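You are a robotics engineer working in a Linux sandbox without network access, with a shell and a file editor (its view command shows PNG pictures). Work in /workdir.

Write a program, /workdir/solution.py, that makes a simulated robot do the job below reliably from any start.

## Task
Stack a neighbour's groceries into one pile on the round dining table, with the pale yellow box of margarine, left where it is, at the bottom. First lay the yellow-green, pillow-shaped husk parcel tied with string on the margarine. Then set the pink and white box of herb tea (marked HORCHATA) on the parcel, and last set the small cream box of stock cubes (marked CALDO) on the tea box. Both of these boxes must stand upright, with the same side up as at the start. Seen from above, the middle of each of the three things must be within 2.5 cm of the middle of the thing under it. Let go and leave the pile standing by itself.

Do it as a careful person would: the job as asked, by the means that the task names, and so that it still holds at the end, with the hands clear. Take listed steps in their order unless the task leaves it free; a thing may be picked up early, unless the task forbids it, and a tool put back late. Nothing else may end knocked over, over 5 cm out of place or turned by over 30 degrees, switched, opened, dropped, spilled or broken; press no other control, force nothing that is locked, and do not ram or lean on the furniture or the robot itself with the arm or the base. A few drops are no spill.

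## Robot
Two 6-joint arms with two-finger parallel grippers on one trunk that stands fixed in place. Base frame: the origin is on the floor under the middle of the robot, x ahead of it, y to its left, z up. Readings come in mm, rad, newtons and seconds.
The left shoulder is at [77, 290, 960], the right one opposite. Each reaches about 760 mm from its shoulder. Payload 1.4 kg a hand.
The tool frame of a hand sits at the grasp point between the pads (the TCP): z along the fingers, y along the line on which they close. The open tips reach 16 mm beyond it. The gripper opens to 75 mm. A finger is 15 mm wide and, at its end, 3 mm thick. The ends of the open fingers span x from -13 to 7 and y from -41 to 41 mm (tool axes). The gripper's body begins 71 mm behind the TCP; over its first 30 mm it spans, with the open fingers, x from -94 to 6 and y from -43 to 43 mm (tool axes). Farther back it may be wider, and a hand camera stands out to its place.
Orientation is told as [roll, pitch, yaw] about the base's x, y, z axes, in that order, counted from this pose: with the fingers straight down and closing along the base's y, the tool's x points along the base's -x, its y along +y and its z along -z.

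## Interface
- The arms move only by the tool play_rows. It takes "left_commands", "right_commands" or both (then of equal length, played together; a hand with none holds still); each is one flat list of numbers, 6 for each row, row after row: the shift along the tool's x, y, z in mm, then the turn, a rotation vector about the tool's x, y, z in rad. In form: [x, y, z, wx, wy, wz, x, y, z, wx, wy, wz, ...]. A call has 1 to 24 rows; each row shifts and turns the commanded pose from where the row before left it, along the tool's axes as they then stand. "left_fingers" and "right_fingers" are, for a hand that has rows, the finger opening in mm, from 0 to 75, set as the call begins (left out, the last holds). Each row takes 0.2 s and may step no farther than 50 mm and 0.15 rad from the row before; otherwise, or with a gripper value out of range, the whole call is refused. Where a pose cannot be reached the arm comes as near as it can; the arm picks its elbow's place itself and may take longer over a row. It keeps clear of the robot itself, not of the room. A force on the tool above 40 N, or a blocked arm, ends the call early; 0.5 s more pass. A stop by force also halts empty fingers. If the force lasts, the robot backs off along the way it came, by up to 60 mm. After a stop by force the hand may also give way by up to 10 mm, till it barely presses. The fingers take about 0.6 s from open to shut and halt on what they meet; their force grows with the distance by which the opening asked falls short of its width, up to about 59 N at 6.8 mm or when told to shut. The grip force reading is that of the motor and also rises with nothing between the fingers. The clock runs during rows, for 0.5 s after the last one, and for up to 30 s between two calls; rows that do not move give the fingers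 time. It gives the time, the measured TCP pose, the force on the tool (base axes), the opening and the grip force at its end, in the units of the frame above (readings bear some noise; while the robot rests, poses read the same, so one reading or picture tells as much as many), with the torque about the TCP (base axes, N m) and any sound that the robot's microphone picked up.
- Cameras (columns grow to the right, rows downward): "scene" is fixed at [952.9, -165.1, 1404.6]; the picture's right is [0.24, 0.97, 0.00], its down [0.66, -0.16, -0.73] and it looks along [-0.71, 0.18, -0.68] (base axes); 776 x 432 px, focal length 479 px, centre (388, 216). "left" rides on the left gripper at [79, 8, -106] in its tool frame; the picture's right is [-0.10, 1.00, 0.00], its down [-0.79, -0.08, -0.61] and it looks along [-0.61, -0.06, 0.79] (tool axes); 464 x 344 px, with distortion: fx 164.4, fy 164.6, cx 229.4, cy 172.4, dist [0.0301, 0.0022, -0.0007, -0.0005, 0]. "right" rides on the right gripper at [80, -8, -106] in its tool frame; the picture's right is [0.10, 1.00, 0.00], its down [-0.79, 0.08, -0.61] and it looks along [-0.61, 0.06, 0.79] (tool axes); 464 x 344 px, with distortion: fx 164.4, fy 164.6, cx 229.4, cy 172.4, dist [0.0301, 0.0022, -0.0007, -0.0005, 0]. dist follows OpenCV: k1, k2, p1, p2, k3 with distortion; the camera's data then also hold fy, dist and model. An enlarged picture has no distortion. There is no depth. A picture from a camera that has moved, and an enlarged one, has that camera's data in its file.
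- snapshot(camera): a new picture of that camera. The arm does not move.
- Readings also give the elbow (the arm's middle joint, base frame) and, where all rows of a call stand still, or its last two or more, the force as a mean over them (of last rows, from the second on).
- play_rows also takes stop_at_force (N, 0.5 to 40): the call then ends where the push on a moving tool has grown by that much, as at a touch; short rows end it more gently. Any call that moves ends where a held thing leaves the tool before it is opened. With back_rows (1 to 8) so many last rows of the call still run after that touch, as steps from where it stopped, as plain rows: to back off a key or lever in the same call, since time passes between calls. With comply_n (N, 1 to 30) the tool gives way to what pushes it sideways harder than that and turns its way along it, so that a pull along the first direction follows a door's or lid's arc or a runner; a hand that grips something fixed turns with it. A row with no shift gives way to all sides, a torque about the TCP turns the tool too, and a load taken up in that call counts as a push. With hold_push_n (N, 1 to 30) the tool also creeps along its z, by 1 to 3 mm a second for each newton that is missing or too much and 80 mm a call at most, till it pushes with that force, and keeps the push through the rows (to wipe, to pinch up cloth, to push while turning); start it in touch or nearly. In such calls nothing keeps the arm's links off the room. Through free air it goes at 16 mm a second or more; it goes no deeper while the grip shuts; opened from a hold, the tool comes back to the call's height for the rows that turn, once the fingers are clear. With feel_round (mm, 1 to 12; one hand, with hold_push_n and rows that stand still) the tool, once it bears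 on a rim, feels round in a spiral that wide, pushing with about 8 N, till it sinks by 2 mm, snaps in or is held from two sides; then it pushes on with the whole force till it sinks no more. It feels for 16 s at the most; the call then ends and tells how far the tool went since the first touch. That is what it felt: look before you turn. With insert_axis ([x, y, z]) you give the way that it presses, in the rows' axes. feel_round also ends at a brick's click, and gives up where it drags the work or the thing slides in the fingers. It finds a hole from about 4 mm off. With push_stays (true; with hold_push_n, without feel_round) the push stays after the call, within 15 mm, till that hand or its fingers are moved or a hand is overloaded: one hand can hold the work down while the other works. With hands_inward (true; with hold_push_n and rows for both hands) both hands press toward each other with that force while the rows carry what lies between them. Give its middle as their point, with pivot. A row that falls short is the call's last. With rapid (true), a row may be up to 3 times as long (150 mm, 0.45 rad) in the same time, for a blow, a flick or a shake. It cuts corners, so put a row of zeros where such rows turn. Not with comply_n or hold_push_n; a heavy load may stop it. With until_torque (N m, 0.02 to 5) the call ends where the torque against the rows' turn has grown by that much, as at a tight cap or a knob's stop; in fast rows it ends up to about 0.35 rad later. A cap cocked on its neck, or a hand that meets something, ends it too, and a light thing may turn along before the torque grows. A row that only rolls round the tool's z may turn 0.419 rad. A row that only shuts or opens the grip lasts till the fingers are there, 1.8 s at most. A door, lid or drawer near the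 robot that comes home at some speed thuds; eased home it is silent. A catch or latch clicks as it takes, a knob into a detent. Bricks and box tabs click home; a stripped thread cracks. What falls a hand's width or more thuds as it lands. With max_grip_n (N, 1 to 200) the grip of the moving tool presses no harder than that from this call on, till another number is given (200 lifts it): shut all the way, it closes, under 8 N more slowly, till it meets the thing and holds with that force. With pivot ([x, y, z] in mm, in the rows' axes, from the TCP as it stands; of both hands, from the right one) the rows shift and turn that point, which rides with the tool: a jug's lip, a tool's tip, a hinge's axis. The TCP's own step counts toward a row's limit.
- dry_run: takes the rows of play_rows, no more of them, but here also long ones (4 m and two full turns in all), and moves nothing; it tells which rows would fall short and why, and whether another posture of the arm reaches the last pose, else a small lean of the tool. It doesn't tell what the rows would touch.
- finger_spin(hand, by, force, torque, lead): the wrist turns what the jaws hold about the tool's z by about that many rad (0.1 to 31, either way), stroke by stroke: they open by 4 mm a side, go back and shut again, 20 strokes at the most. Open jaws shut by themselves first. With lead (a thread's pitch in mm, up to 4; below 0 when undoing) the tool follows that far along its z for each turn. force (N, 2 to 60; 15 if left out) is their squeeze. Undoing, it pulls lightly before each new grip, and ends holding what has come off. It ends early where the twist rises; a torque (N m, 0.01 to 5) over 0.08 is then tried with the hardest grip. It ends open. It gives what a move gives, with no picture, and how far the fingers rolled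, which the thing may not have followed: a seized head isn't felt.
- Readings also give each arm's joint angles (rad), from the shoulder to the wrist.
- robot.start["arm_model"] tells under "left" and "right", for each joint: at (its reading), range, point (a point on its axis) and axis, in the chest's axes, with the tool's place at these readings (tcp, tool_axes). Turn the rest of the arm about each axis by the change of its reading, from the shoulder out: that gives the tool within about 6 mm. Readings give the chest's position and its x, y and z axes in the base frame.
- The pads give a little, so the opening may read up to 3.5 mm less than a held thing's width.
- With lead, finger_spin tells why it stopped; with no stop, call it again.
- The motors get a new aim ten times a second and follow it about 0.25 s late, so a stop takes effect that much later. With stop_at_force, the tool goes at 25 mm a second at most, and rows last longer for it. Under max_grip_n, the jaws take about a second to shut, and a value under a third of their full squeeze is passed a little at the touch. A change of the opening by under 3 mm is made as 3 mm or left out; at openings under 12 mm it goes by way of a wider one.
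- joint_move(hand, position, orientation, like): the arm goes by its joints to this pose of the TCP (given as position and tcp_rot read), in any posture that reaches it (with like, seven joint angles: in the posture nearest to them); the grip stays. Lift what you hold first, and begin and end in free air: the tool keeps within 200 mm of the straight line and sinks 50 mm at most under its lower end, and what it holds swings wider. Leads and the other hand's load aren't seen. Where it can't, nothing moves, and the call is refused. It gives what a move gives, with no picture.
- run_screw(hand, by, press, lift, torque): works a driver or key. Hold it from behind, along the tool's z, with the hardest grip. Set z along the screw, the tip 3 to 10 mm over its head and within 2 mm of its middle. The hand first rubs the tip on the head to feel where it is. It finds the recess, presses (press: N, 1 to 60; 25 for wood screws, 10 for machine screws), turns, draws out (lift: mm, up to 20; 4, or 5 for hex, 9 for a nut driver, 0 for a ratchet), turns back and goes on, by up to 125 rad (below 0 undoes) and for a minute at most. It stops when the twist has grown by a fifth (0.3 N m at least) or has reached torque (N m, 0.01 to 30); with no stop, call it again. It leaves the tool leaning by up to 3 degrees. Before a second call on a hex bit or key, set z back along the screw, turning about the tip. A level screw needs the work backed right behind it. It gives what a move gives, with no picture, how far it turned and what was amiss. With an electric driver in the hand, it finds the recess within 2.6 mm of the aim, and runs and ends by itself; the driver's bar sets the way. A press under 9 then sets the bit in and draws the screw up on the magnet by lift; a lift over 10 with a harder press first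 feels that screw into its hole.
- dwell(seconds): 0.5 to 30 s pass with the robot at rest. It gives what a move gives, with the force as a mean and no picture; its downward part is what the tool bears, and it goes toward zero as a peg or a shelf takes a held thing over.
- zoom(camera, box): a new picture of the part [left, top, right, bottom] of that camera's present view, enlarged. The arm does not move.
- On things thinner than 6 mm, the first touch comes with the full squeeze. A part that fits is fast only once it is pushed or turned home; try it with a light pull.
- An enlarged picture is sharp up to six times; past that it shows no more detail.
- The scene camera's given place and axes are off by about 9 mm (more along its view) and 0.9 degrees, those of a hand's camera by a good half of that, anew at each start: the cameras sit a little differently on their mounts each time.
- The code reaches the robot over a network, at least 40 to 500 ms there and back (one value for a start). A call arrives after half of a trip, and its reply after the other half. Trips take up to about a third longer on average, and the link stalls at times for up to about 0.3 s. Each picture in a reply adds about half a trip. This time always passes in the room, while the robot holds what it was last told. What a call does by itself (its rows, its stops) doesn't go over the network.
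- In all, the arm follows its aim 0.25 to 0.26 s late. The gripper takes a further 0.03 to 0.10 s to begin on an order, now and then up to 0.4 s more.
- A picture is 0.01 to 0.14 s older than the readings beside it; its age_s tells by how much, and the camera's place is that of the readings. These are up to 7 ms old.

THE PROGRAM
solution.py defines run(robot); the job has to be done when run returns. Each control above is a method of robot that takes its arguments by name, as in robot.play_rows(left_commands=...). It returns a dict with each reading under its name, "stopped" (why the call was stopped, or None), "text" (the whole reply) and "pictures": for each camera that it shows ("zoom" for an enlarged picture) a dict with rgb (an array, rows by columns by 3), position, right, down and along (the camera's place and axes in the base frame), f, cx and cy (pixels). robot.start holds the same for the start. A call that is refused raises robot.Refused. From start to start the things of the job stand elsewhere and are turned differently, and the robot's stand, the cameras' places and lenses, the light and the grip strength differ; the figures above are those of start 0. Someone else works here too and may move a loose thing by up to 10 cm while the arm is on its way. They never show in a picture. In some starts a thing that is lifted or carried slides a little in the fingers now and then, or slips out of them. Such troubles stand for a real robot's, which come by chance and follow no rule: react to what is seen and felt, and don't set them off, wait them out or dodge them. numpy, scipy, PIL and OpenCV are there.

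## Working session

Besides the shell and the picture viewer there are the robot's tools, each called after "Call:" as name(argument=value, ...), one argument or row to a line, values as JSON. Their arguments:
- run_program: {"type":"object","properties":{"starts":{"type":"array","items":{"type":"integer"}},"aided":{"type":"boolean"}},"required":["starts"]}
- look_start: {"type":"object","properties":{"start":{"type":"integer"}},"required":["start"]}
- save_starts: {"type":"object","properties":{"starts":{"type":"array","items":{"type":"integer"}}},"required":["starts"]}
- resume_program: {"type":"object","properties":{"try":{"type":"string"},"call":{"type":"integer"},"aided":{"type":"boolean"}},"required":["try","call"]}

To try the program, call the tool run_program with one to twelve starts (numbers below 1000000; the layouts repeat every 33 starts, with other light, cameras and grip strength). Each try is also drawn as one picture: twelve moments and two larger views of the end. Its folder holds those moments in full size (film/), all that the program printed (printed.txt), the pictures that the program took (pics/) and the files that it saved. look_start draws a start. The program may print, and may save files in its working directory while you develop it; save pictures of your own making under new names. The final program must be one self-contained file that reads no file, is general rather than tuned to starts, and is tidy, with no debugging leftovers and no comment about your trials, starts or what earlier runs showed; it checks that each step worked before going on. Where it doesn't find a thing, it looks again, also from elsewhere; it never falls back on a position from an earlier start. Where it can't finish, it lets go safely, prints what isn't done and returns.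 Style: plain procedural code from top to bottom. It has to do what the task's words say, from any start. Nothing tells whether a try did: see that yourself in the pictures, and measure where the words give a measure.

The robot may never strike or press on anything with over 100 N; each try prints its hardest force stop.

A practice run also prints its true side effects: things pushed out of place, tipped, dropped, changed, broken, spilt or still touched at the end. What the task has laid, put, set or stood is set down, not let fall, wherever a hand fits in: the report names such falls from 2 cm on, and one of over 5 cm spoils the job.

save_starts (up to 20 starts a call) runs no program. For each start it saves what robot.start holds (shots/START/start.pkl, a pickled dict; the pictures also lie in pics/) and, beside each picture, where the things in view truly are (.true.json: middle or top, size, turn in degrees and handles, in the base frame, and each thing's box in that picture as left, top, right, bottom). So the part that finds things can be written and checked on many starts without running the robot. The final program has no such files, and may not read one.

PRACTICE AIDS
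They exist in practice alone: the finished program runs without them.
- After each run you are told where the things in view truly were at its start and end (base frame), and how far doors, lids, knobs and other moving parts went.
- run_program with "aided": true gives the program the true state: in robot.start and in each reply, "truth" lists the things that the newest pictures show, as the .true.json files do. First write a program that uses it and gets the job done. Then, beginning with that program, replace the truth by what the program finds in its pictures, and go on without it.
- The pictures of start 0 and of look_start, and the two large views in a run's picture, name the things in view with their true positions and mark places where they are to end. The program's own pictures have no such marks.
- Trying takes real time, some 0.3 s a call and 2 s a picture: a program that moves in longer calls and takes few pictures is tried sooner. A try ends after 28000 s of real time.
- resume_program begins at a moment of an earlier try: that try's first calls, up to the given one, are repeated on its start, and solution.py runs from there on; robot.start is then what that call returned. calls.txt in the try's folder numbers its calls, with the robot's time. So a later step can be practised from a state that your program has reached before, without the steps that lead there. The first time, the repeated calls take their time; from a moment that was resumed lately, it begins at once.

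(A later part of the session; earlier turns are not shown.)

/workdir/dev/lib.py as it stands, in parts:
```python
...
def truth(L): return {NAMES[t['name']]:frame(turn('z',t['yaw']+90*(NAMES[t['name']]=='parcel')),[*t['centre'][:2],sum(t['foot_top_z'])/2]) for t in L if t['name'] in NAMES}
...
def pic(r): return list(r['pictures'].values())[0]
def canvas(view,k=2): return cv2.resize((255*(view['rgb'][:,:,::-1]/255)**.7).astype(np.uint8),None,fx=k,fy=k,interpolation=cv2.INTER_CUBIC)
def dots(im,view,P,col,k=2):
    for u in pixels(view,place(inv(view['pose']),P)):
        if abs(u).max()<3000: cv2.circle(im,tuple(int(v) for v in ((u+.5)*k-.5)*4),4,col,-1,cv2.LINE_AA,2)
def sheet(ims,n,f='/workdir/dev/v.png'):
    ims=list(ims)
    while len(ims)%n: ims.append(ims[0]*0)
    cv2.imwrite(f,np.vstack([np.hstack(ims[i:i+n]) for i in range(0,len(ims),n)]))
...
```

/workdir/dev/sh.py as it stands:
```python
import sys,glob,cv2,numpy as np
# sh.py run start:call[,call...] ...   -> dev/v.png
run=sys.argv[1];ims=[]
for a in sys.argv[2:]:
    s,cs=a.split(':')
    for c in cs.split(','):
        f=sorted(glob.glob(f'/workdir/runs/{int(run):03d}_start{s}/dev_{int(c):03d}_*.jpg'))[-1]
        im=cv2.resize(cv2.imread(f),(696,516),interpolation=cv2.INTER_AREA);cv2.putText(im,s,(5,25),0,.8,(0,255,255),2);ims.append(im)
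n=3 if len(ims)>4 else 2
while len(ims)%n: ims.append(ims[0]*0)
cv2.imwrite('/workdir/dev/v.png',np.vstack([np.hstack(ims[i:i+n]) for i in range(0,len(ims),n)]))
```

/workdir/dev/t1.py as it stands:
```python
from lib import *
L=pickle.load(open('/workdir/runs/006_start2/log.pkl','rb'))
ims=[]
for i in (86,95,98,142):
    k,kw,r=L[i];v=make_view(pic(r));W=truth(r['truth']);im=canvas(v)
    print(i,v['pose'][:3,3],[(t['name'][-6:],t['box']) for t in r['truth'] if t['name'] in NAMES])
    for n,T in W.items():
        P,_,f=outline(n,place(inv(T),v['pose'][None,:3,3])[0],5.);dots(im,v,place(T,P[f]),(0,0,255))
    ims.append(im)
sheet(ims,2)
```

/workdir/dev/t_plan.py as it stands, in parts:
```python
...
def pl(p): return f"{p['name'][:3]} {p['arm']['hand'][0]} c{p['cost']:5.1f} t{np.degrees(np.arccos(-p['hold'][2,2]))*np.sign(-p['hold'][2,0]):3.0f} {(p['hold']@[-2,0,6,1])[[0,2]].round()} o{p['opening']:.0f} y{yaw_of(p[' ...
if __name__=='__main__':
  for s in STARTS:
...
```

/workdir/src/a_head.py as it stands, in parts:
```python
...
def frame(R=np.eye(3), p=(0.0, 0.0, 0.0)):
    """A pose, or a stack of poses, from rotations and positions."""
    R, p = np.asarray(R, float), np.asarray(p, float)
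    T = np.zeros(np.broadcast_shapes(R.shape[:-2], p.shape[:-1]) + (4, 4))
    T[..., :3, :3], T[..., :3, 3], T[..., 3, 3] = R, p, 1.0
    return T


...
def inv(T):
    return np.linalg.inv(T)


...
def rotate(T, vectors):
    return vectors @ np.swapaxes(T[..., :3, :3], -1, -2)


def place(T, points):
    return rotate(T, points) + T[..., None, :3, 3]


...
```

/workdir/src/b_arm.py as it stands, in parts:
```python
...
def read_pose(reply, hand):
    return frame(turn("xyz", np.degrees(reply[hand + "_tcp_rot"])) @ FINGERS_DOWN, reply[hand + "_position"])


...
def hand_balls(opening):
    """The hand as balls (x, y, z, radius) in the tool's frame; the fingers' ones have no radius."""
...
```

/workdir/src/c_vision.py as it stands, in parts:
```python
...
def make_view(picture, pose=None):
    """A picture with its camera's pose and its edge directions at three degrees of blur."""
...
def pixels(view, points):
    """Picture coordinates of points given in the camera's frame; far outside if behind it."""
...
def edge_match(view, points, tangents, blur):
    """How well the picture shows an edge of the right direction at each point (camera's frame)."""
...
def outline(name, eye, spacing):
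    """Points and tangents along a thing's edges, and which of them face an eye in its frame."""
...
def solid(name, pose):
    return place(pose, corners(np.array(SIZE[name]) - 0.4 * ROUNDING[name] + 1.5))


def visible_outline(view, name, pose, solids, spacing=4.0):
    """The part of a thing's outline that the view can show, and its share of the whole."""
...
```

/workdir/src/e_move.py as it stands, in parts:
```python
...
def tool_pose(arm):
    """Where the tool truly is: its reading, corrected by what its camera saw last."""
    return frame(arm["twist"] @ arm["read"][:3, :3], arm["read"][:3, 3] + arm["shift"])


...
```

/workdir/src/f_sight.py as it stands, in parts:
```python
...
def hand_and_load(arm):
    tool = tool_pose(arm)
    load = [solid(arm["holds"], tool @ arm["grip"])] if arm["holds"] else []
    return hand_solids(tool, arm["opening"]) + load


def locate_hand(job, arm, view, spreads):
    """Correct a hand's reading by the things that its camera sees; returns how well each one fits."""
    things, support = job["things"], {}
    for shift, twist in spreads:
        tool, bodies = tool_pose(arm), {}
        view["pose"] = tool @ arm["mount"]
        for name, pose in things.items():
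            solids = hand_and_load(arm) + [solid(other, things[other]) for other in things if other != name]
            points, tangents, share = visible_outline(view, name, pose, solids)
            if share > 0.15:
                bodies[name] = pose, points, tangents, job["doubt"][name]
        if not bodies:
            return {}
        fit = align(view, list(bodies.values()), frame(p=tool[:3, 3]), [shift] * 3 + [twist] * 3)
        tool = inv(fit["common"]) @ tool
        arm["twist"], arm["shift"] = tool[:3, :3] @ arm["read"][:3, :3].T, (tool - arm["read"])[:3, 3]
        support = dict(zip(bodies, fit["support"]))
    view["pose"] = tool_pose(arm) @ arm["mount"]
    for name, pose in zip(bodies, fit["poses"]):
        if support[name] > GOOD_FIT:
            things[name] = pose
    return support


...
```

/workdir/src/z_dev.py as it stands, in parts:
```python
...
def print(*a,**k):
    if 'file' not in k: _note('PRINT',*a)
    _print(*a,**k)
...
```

View /workdir/dev/v.png

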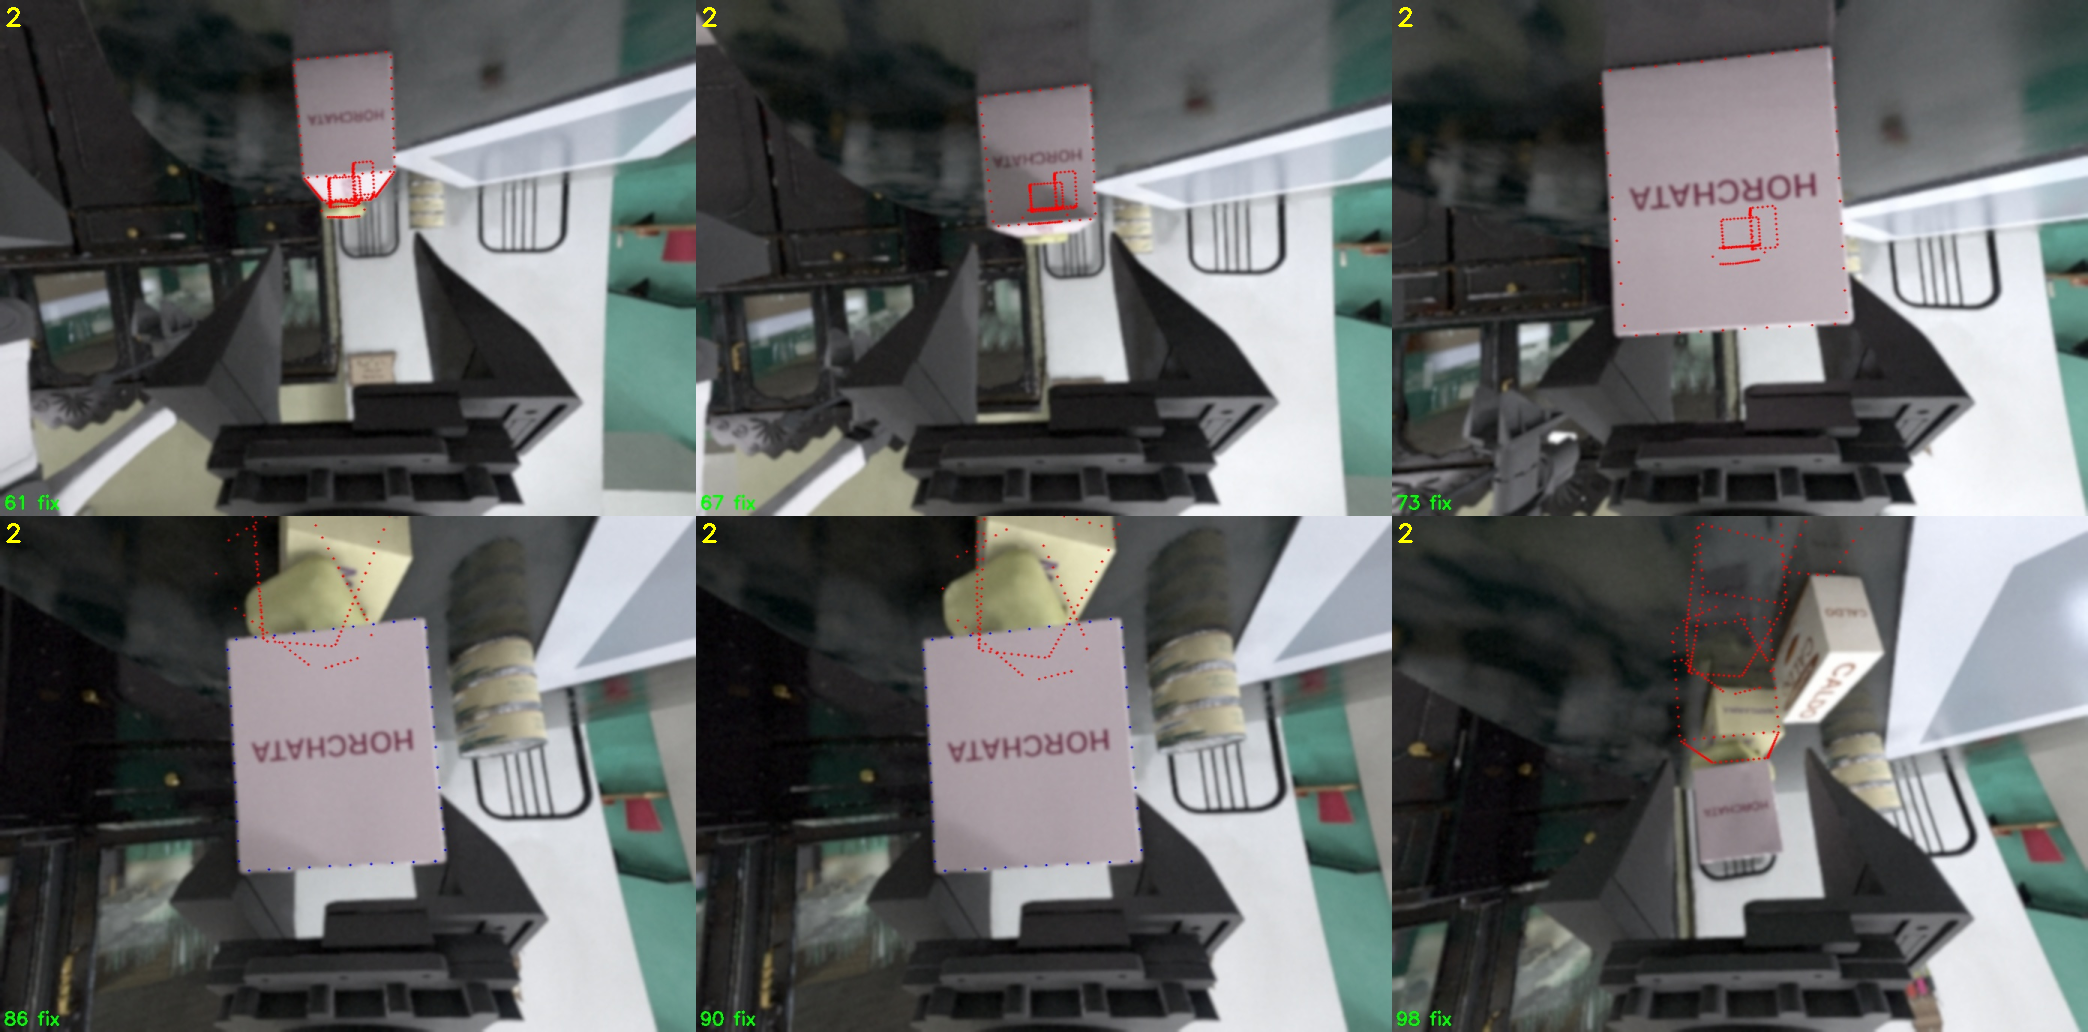

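```bash
cd /workdir/dev; export OMP_NUM_THREADS=1; sed -i "s/,\[(t\['name'\]\[-6:\],t\['box'\]) for t in r\['truth'\] if t\['name'\] in NAMES\]//" t1.py; python t1.py; cat /workdir/runs/006_start2/calls.txt | sed -n '90,104p' | cut -c1-220; ls /workdir/runs/006_start2/ /workdir/runs/006_start2/film | grep -v dev_
```

```text
86 [479.1   9.  936.7]
95 [487.4  -7.1 884.4]
98 [427.8  32.  944.1]
142 [369.  191.6 859.4]
90 155.4 s snapshot
91 158.2 s play_rows
92 159.8 s play_rows
93 162.4 s play_rows
94 163.9 s play_rows
95 164.0 s snapshot
96 165.5 s play_rows
97 168.3 s play_rows
98 168.5 s snapshot
99 170.2 s play_rows
100 172.2 s play_rows
101 177.5 s play_rows
102 177.6 s snapshot
103 182.3 s play_rows
104 182.4 s snapshot
/workdir/runs/006_start2/:
calls.txt
dev.txt
film
film.png
log.pkl
pics
printed.txt
solution.py

/workdir/runs/006_start2/film:
00_0s.png
01_20s.png
02_33s.png
03_56s.png
04_76s.png
05_101s.png
06_117s.png
07_149s.png
08_177s.png
09_211s.png
10_252s.png
11_302s.png
```

View /workdir/dev/v.png

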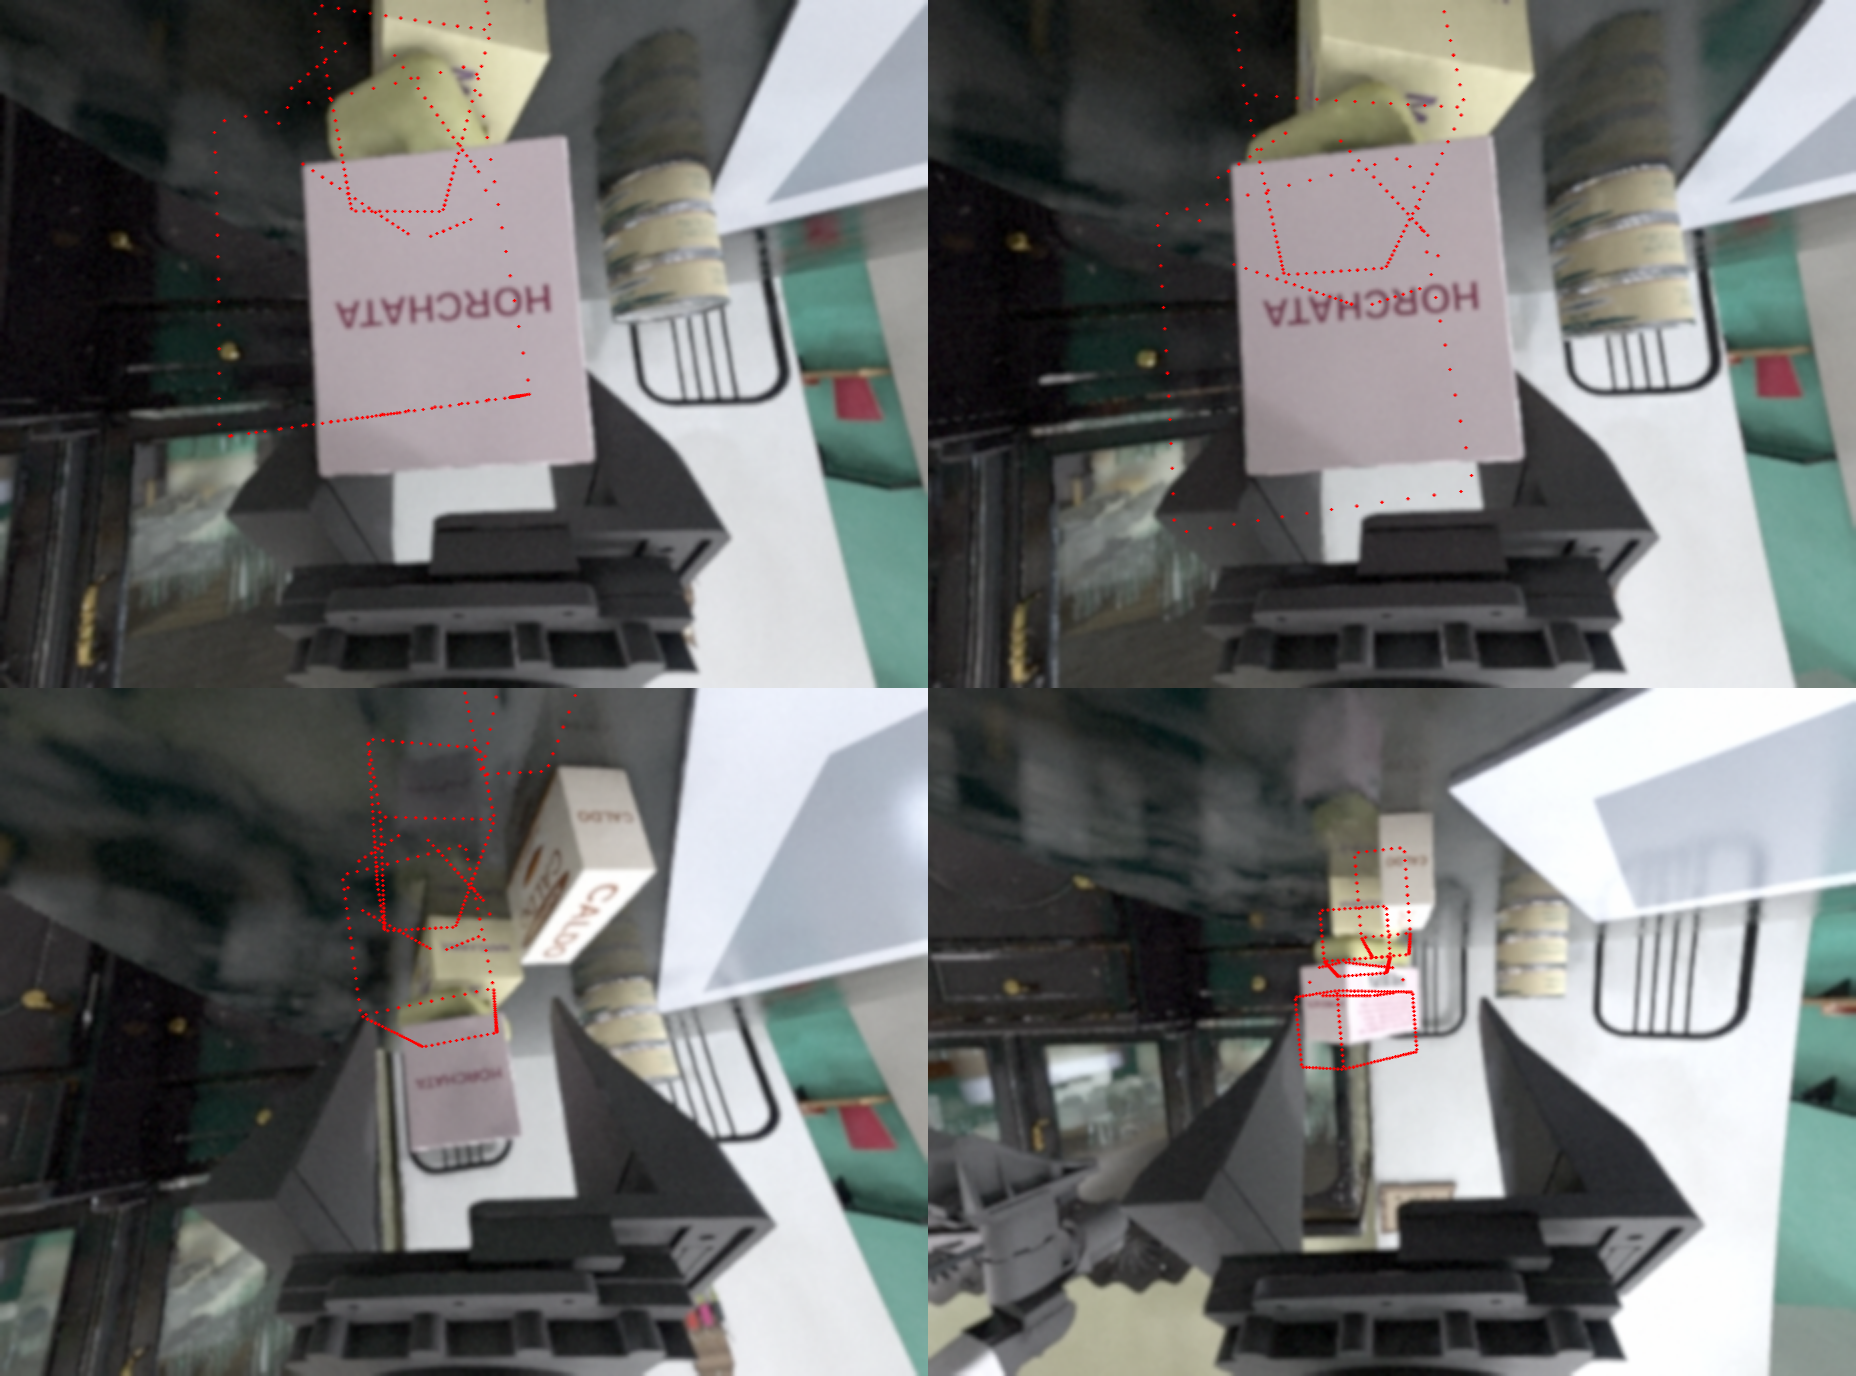

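```bash
cd /workdir; cat > solution.py <<'EOF'
import pickle
def run(robot):
    L=[robot.start,robot.snapshot(camera='left'),robot.snapshot(camera='scene'),robot.dwell(seconds=2),robot.snapshot(camera='left'),
       robot.play_rows(left_commands=[0,0,-5,0,0,0]*4),robot.snapshot(camera='left'),robot.snapshot(camera='scene')]
    pickle.dump(L,open('log.pkl','wb'))
    for i in (0,3,5): print(L[i]['left_position'],L[i]['left_joint angles'])
EOF
```

```text
(no output)
```

Call:
resume_program(
  try="runs/006_start2",
  call=97,
  aided=true,
)

```text
start 2: the program ran to its end; ended at 174 s after 7 calls; force stops 0; side effects: none; picture: runs/007_start2/film.png
truly, at the start (base frame, mm): humita in its husk middle [576.0, -218.0, 774.0], turned -45.0 degrees; box of margarine middle [589.0, -91.0, 782.0], turned -50.0 degrees; box of herb tea middle [363.0, 148.0, 795.0], turned -45.0 degrees; box of stock cubes middle [532.0, 17.0, 785.0], turned -45.0 degrees
truly, at the end (base frame, mm): humita in its husk middle [586.0, -91.0, 819.0], turned -100.0 degrees; box of margarine middle [589.0, -91.0, 782.0], turned -50.0 degrees; box of herb tea middle [584.0, -91.0, 868.0], turned -31.0 degrees; box of stock cubes middle [532.0, 17.0, 785.0], turned -45.0 degrees; tin of tuna middle [800.0, -13.0, 855.0], turned -53.0 degrees; tin of tuna middle [800.0, -13.0, 817.0], turned -26.0 degrees; tin of tuna middle [800.0, -13.0, 779.0], turned -45.0 degrees; hardboard table mat middle [750.0, 216.0, 762.0], turned -7.0 degrees
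[531.4, -46.5, 917.9] [0.672, 0.777, 0.0, 1.129, 0.496, 1.7, -0.017]
[531.3, -46.8, 919.9] [0.672, 0.777, 0.0, 1.121, 0.506, 1.7, -0.017]
[522.2, -43.0, 927.8] [0.679, 0.738, 0.0, 1.152, 0.524, 1.705, -0.012]
```

```bash
cd /workdir/dev; export OMP_NUM_THREADS=1; cat > t1.py <<'EOF'
from lib import *
L=pickle.load(open('/workdir/runs/007_start2/log.pkl','rb'))
ims=[]
for i in (1,4,6,2):
    r=L[i];v=make_view(pic(r));W=truth(r['truth']);im=canvas(v)
    for n,T in W.items():
        P,_,f=outline(n,place(inv(T),v['pose'][None,:3,3])[0],5.);dots(im,v,place(T,P[f]),(0,0,255))
    if i==2:
        dots(im,v,place(read_pose(L[0],'left'),hand_balls(75)[:,:3]),(0,255,0));im=im[-688:,400:1328]
    ims.append(im)
sheet(ims,2)
EOF
python t1.py
```

```text
(no output)
```

View /workdir/dev/v.png

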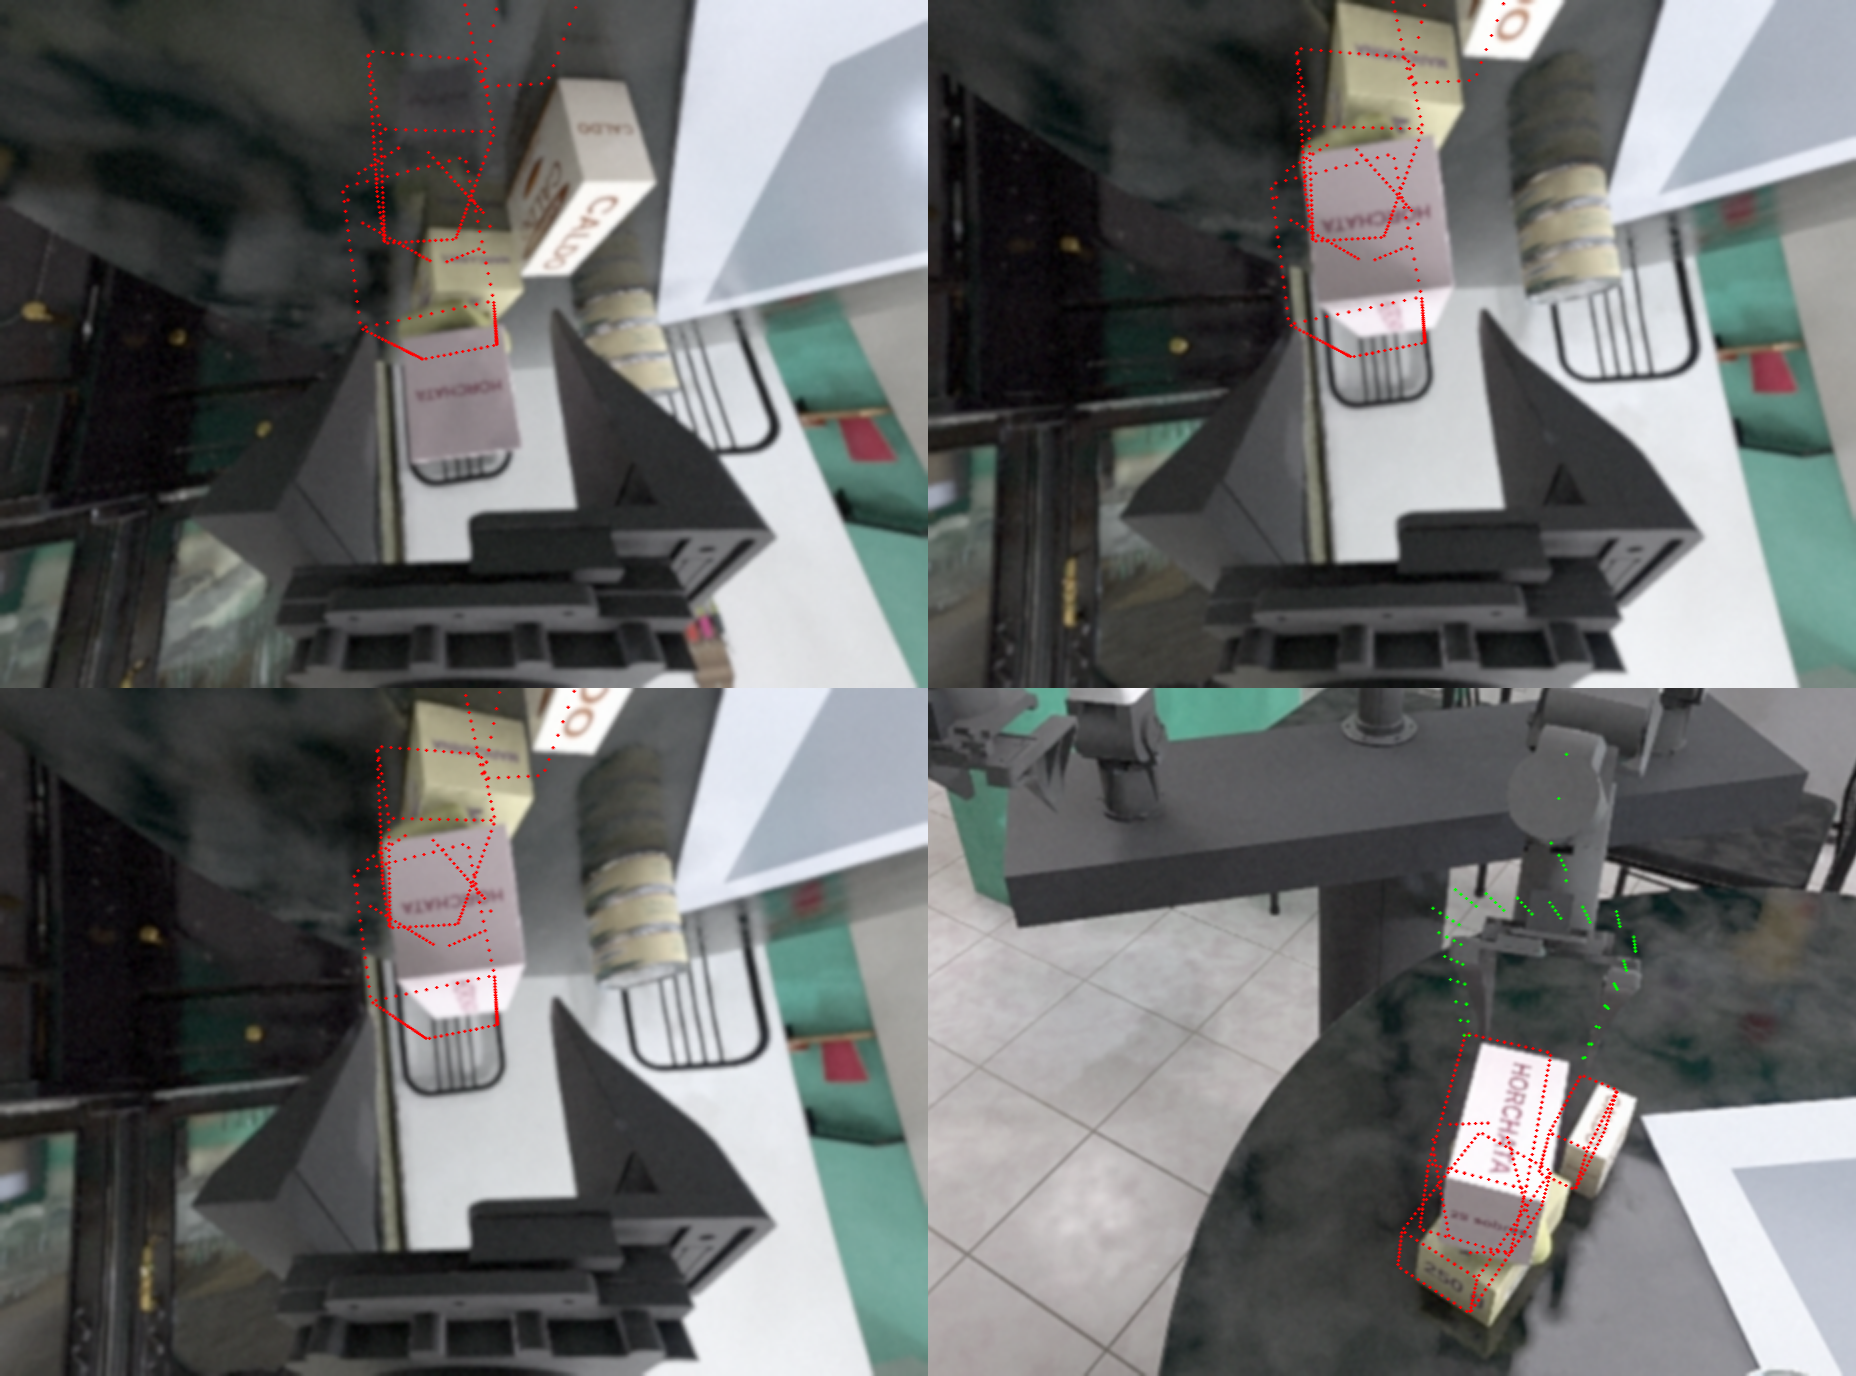

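```bash
cd /workdir
for s in 1 2 4 5 6 8 9 10 11 13 16 21; do echo -n "$s: "; grep LOAD runs/006_start$s/dev.txt | python -c "
import sys,re
o=''
for l in sys.stdin:
    m=re.search(r'LOAD (\w+) chg \[(.*?)\] (\S+)',l);v=[float(x) for x in m[2].split()]
    o+=f'{m[1][0]}{(v[0]**2+v[2]**2)**.5:.0f}/{abs(v[4]):.0f}({m[3][1:]}) '
print(o)"; done; grep -h "rows" runs/006_start*/dev.txt | grep -v "F -\?[0-9.]* $" | head; grep -h extra runs/006_start*/dev.txt | grep -v "out of reach" | head; for s in 1 2 4 5 6 8 9 10 11 13 16 21; do grep -h max_grip runs/006_start$s/dev.txt | sed 's/.*} w//' | tr '\n' '|'; echo; done
```

```text
1: p1/1(.82) p1/1(.71) p0/0(.71) p0/0(.76) t2/0(.87) t0/0(.75) t0/0(.76) t0/0(.76) c1/0(.86) c1/0(.70) c0/0(.64) c2/2(.70) 
2: p1/0(.66) p3/5(.83) p3/3(.55) p1/2(.67) t5/5(.83) t0/0(.82) t0/0(.82) t0/0(.83) t2/1(.81) t0/0(.70) t0/0(.68) t0/0(.71) c2/1(.77) c2/2(.55) c1/0(.51) c1/1(.62) 
4: p1/0(.56) p0/0(.52) p0/0(.50) p2/0(.40) t2/0(.92) t0/0(.74) t0/0(.79) t0/0(.79) c3/4(.81) c0/4(.62) c0/0(.65) c1/1(.64) 
5: p1/1(.87) p0/0(.73) p4/1(.72) p6/10(.74) t0/0(.82) t0/0(.77) t0/0(.78) t0/0(.78) c3/6(.89) c0/0(.81) c2/1(.67) c3/0(.75) 
6: p1/0(.74) p2/5(.66) p2/5(.68) p1/2(.71) t3/0(.85) t1/0(.65) t0/0(.68) t1/2(.62) c1/0(.83) c3/2(.62) c0/0(.57) c0/0(.58) 
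8: p1/1(.73) p1/0(.55) p0/0(.52) p2/4(.50) t1/0(.84) t0/0(.75) t0/0(.71) t0/0(.72) c1/0(.77) c0/0(.64) c2/0(.62) c1/0(.63) 
9: p0/1(.76) p2/4(.67) p2/3(.51) p0/0(.55) t2/0(.84) t0/0(.83) t0/0(.84) t0/0(.82) c0/0(.79) c1/0(.78) c1/0(.78) c0/0(.78) 
10: p1/2(.80) p0/1(.73) p0/0(.73) p0/0(.74) t1/0(.84) t0/0(.77) t0/0(.78) t0/0(.79) c2/0(.81) c1/1(.69) c0/1(.69) c0/0(.71) 
11: p1/1(.57) p0/0(.59) p0/0(.60) p1/3(.54) t1/0(.86) t1/0(.74) t0/0(.76) t0/0(.77) 
13: p2/2(.88) p6/14(.77) p0/0(.77) p1/0(.76) t2/0(.83) t5/1(.68) t1/0(.73) t0/0(.75) c0/0(.92) c0/1(.76) c0/0(.72) c0/0(.76) 
16: p1/0(.82) p0/0(.66) p0/0(.68) p0/0(.66) t2/0(.91) t0/0(.81) t0/0(.82) t0/0(.82) c1/0(.82) c0/0(.72) c0/0(.82) c0/0(.81) 
21: p3/6(.64) p9/7(.49) p0/0(.61) p0/0(.69) t2/1(.81) t4/1(.81) t3/4(.78) t4/3(.84) c2/1(.73) c4/2(.59) c1/1(.64) c0/1(.66) 
 54.8 F 4.3 | 58.6 F 8.9 | 29.4 F 12.4 |
 54.1 F 6.6 | 58.7 F 8.1 | 58.4 F 8.8 | 29.4 F 10.9 |
 54.0 F 7.9 | 58.6 F 8.3 | 29.4 F 9.8 |
 54.0 F 6.7 | 58.8 F 8.4 | 29.3 F 9.4 |
 54.0 F 5.6 | 58.4 F 6.9 | 29.2 F 11.7 |
 54.1 F 6.7 | 58.8 F 6.6 | 29.2 F 13.0 |
 54.6 F 3.5 | 58.7 F 7.1 | 29.1 F 11.9 |
 54.5 F 3.8 | 58.1 F 10.7 | 29.2 F 12.3 |
 54.0 F 5.8 | 58.7 F 7.8 |
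 54.0 F 6.4 | 58.1 F 7.1 | 29.3 F 7.9 |
 54.0 F 5.8 | 58.7 F 8.6 | 29.3 F 10.1 |
 54.6 F 3.3 | 58.4 F 7.6 | 29.0 F 11.4 |
```

```bash
cd /workdir/dev; export OMP_NUM_THREADS=1; cat > replay.py <<'EOF'
# replay RUN starts... : feeds logged replies to that try's own solution.py; dumps the state before/after each fix to dev/fix_RUN_S.pkl
import sys,pickle,os,copy,multiprocessing as mp
def one(a):
    run,s=a;d=f'/workdir/runs/{run:03d}_start{s}';L=pickle.load(open(d+'/log.pkl','rb'));os.makedirs(f'/tmp/rp{s}',exist_ok=True);os.chdir(f'/tmp/rp{s}')
    class R:
        start=L[0][2];Refused=KeyError;i=0
        def __getattr__(s,k):
            def f(**kw):
                R.i+=1;assert L[R.i][0]==k,(R.i,k,L[R.i][0]);return L[R.i][2]
            return f
    g={};exec(compile(open(d+'/solution.py').read(),'sol','exec'),g);out=[];g['_print']=lambda *a,**k: None;g['_draw']=lambda *a: None;g['_pk']=type('x',(),{'dump':lambda *a:0})
    f=g['locate_hand']
    def lh(job,arm,view,*a):
        pre=copy.deepcopy((arm,job['things']));r=f(job,arm,view,*a)
        out.append(dict(s=s,call=R.i,picture=list(L[R.i][2]['pictures'].values())[0],truth=L[R.i][2].get('truth'),pre=pre,post=copy.deepcopy((arm,job['things'])),args=a,support=r));return r
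    g['locate_hand']=lh
    try: g['run'](R())
    except Exception as e: print(s,'diverged',repr(e))
    pickle.dump(out,open(f'/workdir/dev/fix_{run}_{s}.pkl','wb'));return len(out)
if __name__=='__main__': print(mp.Pool(2).map(one,[(int(sys.argv[1]),int(s)) for s in sys.argv[2:]]))
EOF
python -W ignore replay.py 6 1 2 4 5 6 8 9 10 11 13 16 21
cat > t2.py <<'EOF'
from lib import *
import lib
F=[x for f in sorted(glob.glob('fix_6_*.pkl')) for x in pickle.load(open(f,'rb'))]
def mv(picture,c,b):
    v=make_view(picture);logs=np.log(cv2.GaussianBlur(np.asarray(picture['rgb'],np.float32),(0,0),b)+25)
    gx, gy = (cv2.Sobel(logs, cv2.CV_32F, *order, scale=1 / 8) for order in ((1, 0), (0, 1)))
    xx, yy, xy = (gx * gx).mean(2), (gy * gy).mean(2), (gx * gy).mean(2)
    field = np.dstack([xx - yy, 2 * xy]) / (xx + yy + c ** 2)[..., None]
    v['fields']=[cv2.GaussianBlur(field, (0, 0), blur) for blur in (0.6, 1.5, 3.0)];return v
rng=np.random.default_rng(0);C=[(.03,.8),(.015,.8),(.008,.8),(.004,.8),(.008,1.2)];good=[];bad=[];who=[]
for x in F:
    arm,things=x['post'];W=truth(x['truth']);V=[mv(x['picture'],*c) for c in C]
    if x['s']==2 and 61<=x['call']<=98: continue
    for v in V: v['pose']=tool_pose(arm)@arm['mount']
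    for n,T in things.items():
        if n not in W or np.linalg.norm((W[n]-T)[:3,3])>12: continue
        S=hand_and_load(arm)+[solid(o,things[o]) for o in things if o!=n]
        def sc(T):
            P,Tn,sh=visible_outline(V[0],n,T,S);M=inv(V[0]['pose'])@T
            return [edge_match(v,place(M,P),rotate(M,Tn),0).mean() for v in V] if sh>.4 else None
        a=sc(T)
        if a: 
            good.append(a);who.append((x['s'],x['call'],n))
            for d in ([25,0],[-25,0],[0,12],[60,5]):
                b=sc(T@frame(p=(*d,0)))
                if b: bad.append(b)
good=np.array(good);bad=np.array(bad);np.set_printoptions(precision=2)
print(len(good),len(bad))
for i,c in enumerate(C): print(c,np.percentile(good[:,i],[0,1,2,5,10,50]),np.percentile(bad[:,i],[50,75,90,95,99]))
for i in np.argsort(good[:,2])[:15]: print(who[i],good[i])
EOF
python t2.py
```

```text
[23, 31, 21, 23, 21, 25, 23, 21, 23, 23, 21, 21]
518 1831
(0.03, 0.8) [0.27 0.37 0.41 0.53 0.6  0.77] [0.24 0.38 0.48 0.56 0.69]
(0.015, 0.8) [0.35 0.42 0.46 0.58 0.63 0.8 ] [0.26 0.4  0.51 0.59 0.73]
(0.008, 0.8) [0.37 0.44 0.47 0.59 0.65 0.82] [0.27 0.41 0.53 0.62 0.73]
(0.004, 0.8) [0.38 0.45 0.47 0.6  0.66 0.82] [0.28 0.42 0.54 0.63 0.74]
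(0.008, 1.2) [0.35 0.4  0.48 0.55 0.62 0.81] [0.28 0.42 0.55 0.64 0.75]
(8, 128, 'cubes') [0.32 0.35 0.37 0.38 0.37]
(8, 133, 'cubes') [0.34 0.37 0.38 0.4  0.38]
(13, 80, 'parcel') [0.27 0.35 0.39 0.41 0.35]
(11, 96, 'cubes') [0.41 0.42 0.42 0.42 0.4 ]
(8, 91, 'parcel') [0.31 0.39 0.43 0.44 0.44]
(2, 28, 'tea') [0.34 0.4  0.43 0.45 0.42]
(9, 15, 'cubes') [0.39 0.43 0.44 0.45 0.41]
(4, 70, 'parcel') [0.38 0.43 0.45 0.46 0.5 ]
(16, 77, 'parcel') [0.37 0.43 0.46 0.47 0.47]
(21, 86, 'margarine') [0.44 0.46 0.46 0.46 0.37]
(10, 76, 'parcel') [0.44 0.46 0.47 0.47 0.47]
(11, 115, 'cubes') [0.43 0.46 0.47 0.47 0.48]
(8, 123, 'cubes') [0.37 0.44 0.49 0.5  0.48]
(11, 133, 'cubes') [0.48 0.49 0.49 0.49 0.52]
(16, 18, 'cubes') [0.42 0.47 0.5  0.52 0.39]
```

```bash
cd /workdir/dev; export OMP_NUM_THREADS=1; cat > t3.py <<'EOF'
from lib import *
F={(x['s'],x['call']):x for f in sorted(glob.glob('fix_6_*.pkl')) for x in pickle.load(open(f,'rb'))}
ims=[]
for s,c,n in [(8,128,'cubes'),(11,96,'cubes'),(13,80,'parcel'),(8,91,'parcel'),(2,50,'parcel'),(21,86,'margarine')]:
    x=F[s,c];arm,things=x['post'];v=make_view(x['picture'],tool_pose(arm)@arm['mount']);T=things[n]
    P,Tn,sh=visible_outline(v,n,T,hand_and_load(arm)+[solid(o,things[o]) for o in things if o!=n]);M=inv(v['pose'])@T
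    m=edge_match(v,place(M,P),rotate(M,Tn),0);im=canvas(v,5)
    for p,a in zip(place(T,P),m): dots(im,v,p[None],(0,255,0) if a>.5 else (0,0,255),5)
    u=(pixels(v,M[None,:3,3])[0]*5).astype(int).clip(320,[2320-320,1720-320]);ims.append(im[u[1]-320:u[1]+320,u[0]-320:u[0]+320])
sheet(ims,3)
EOF
python t3.py
```

```text
(no output)
```

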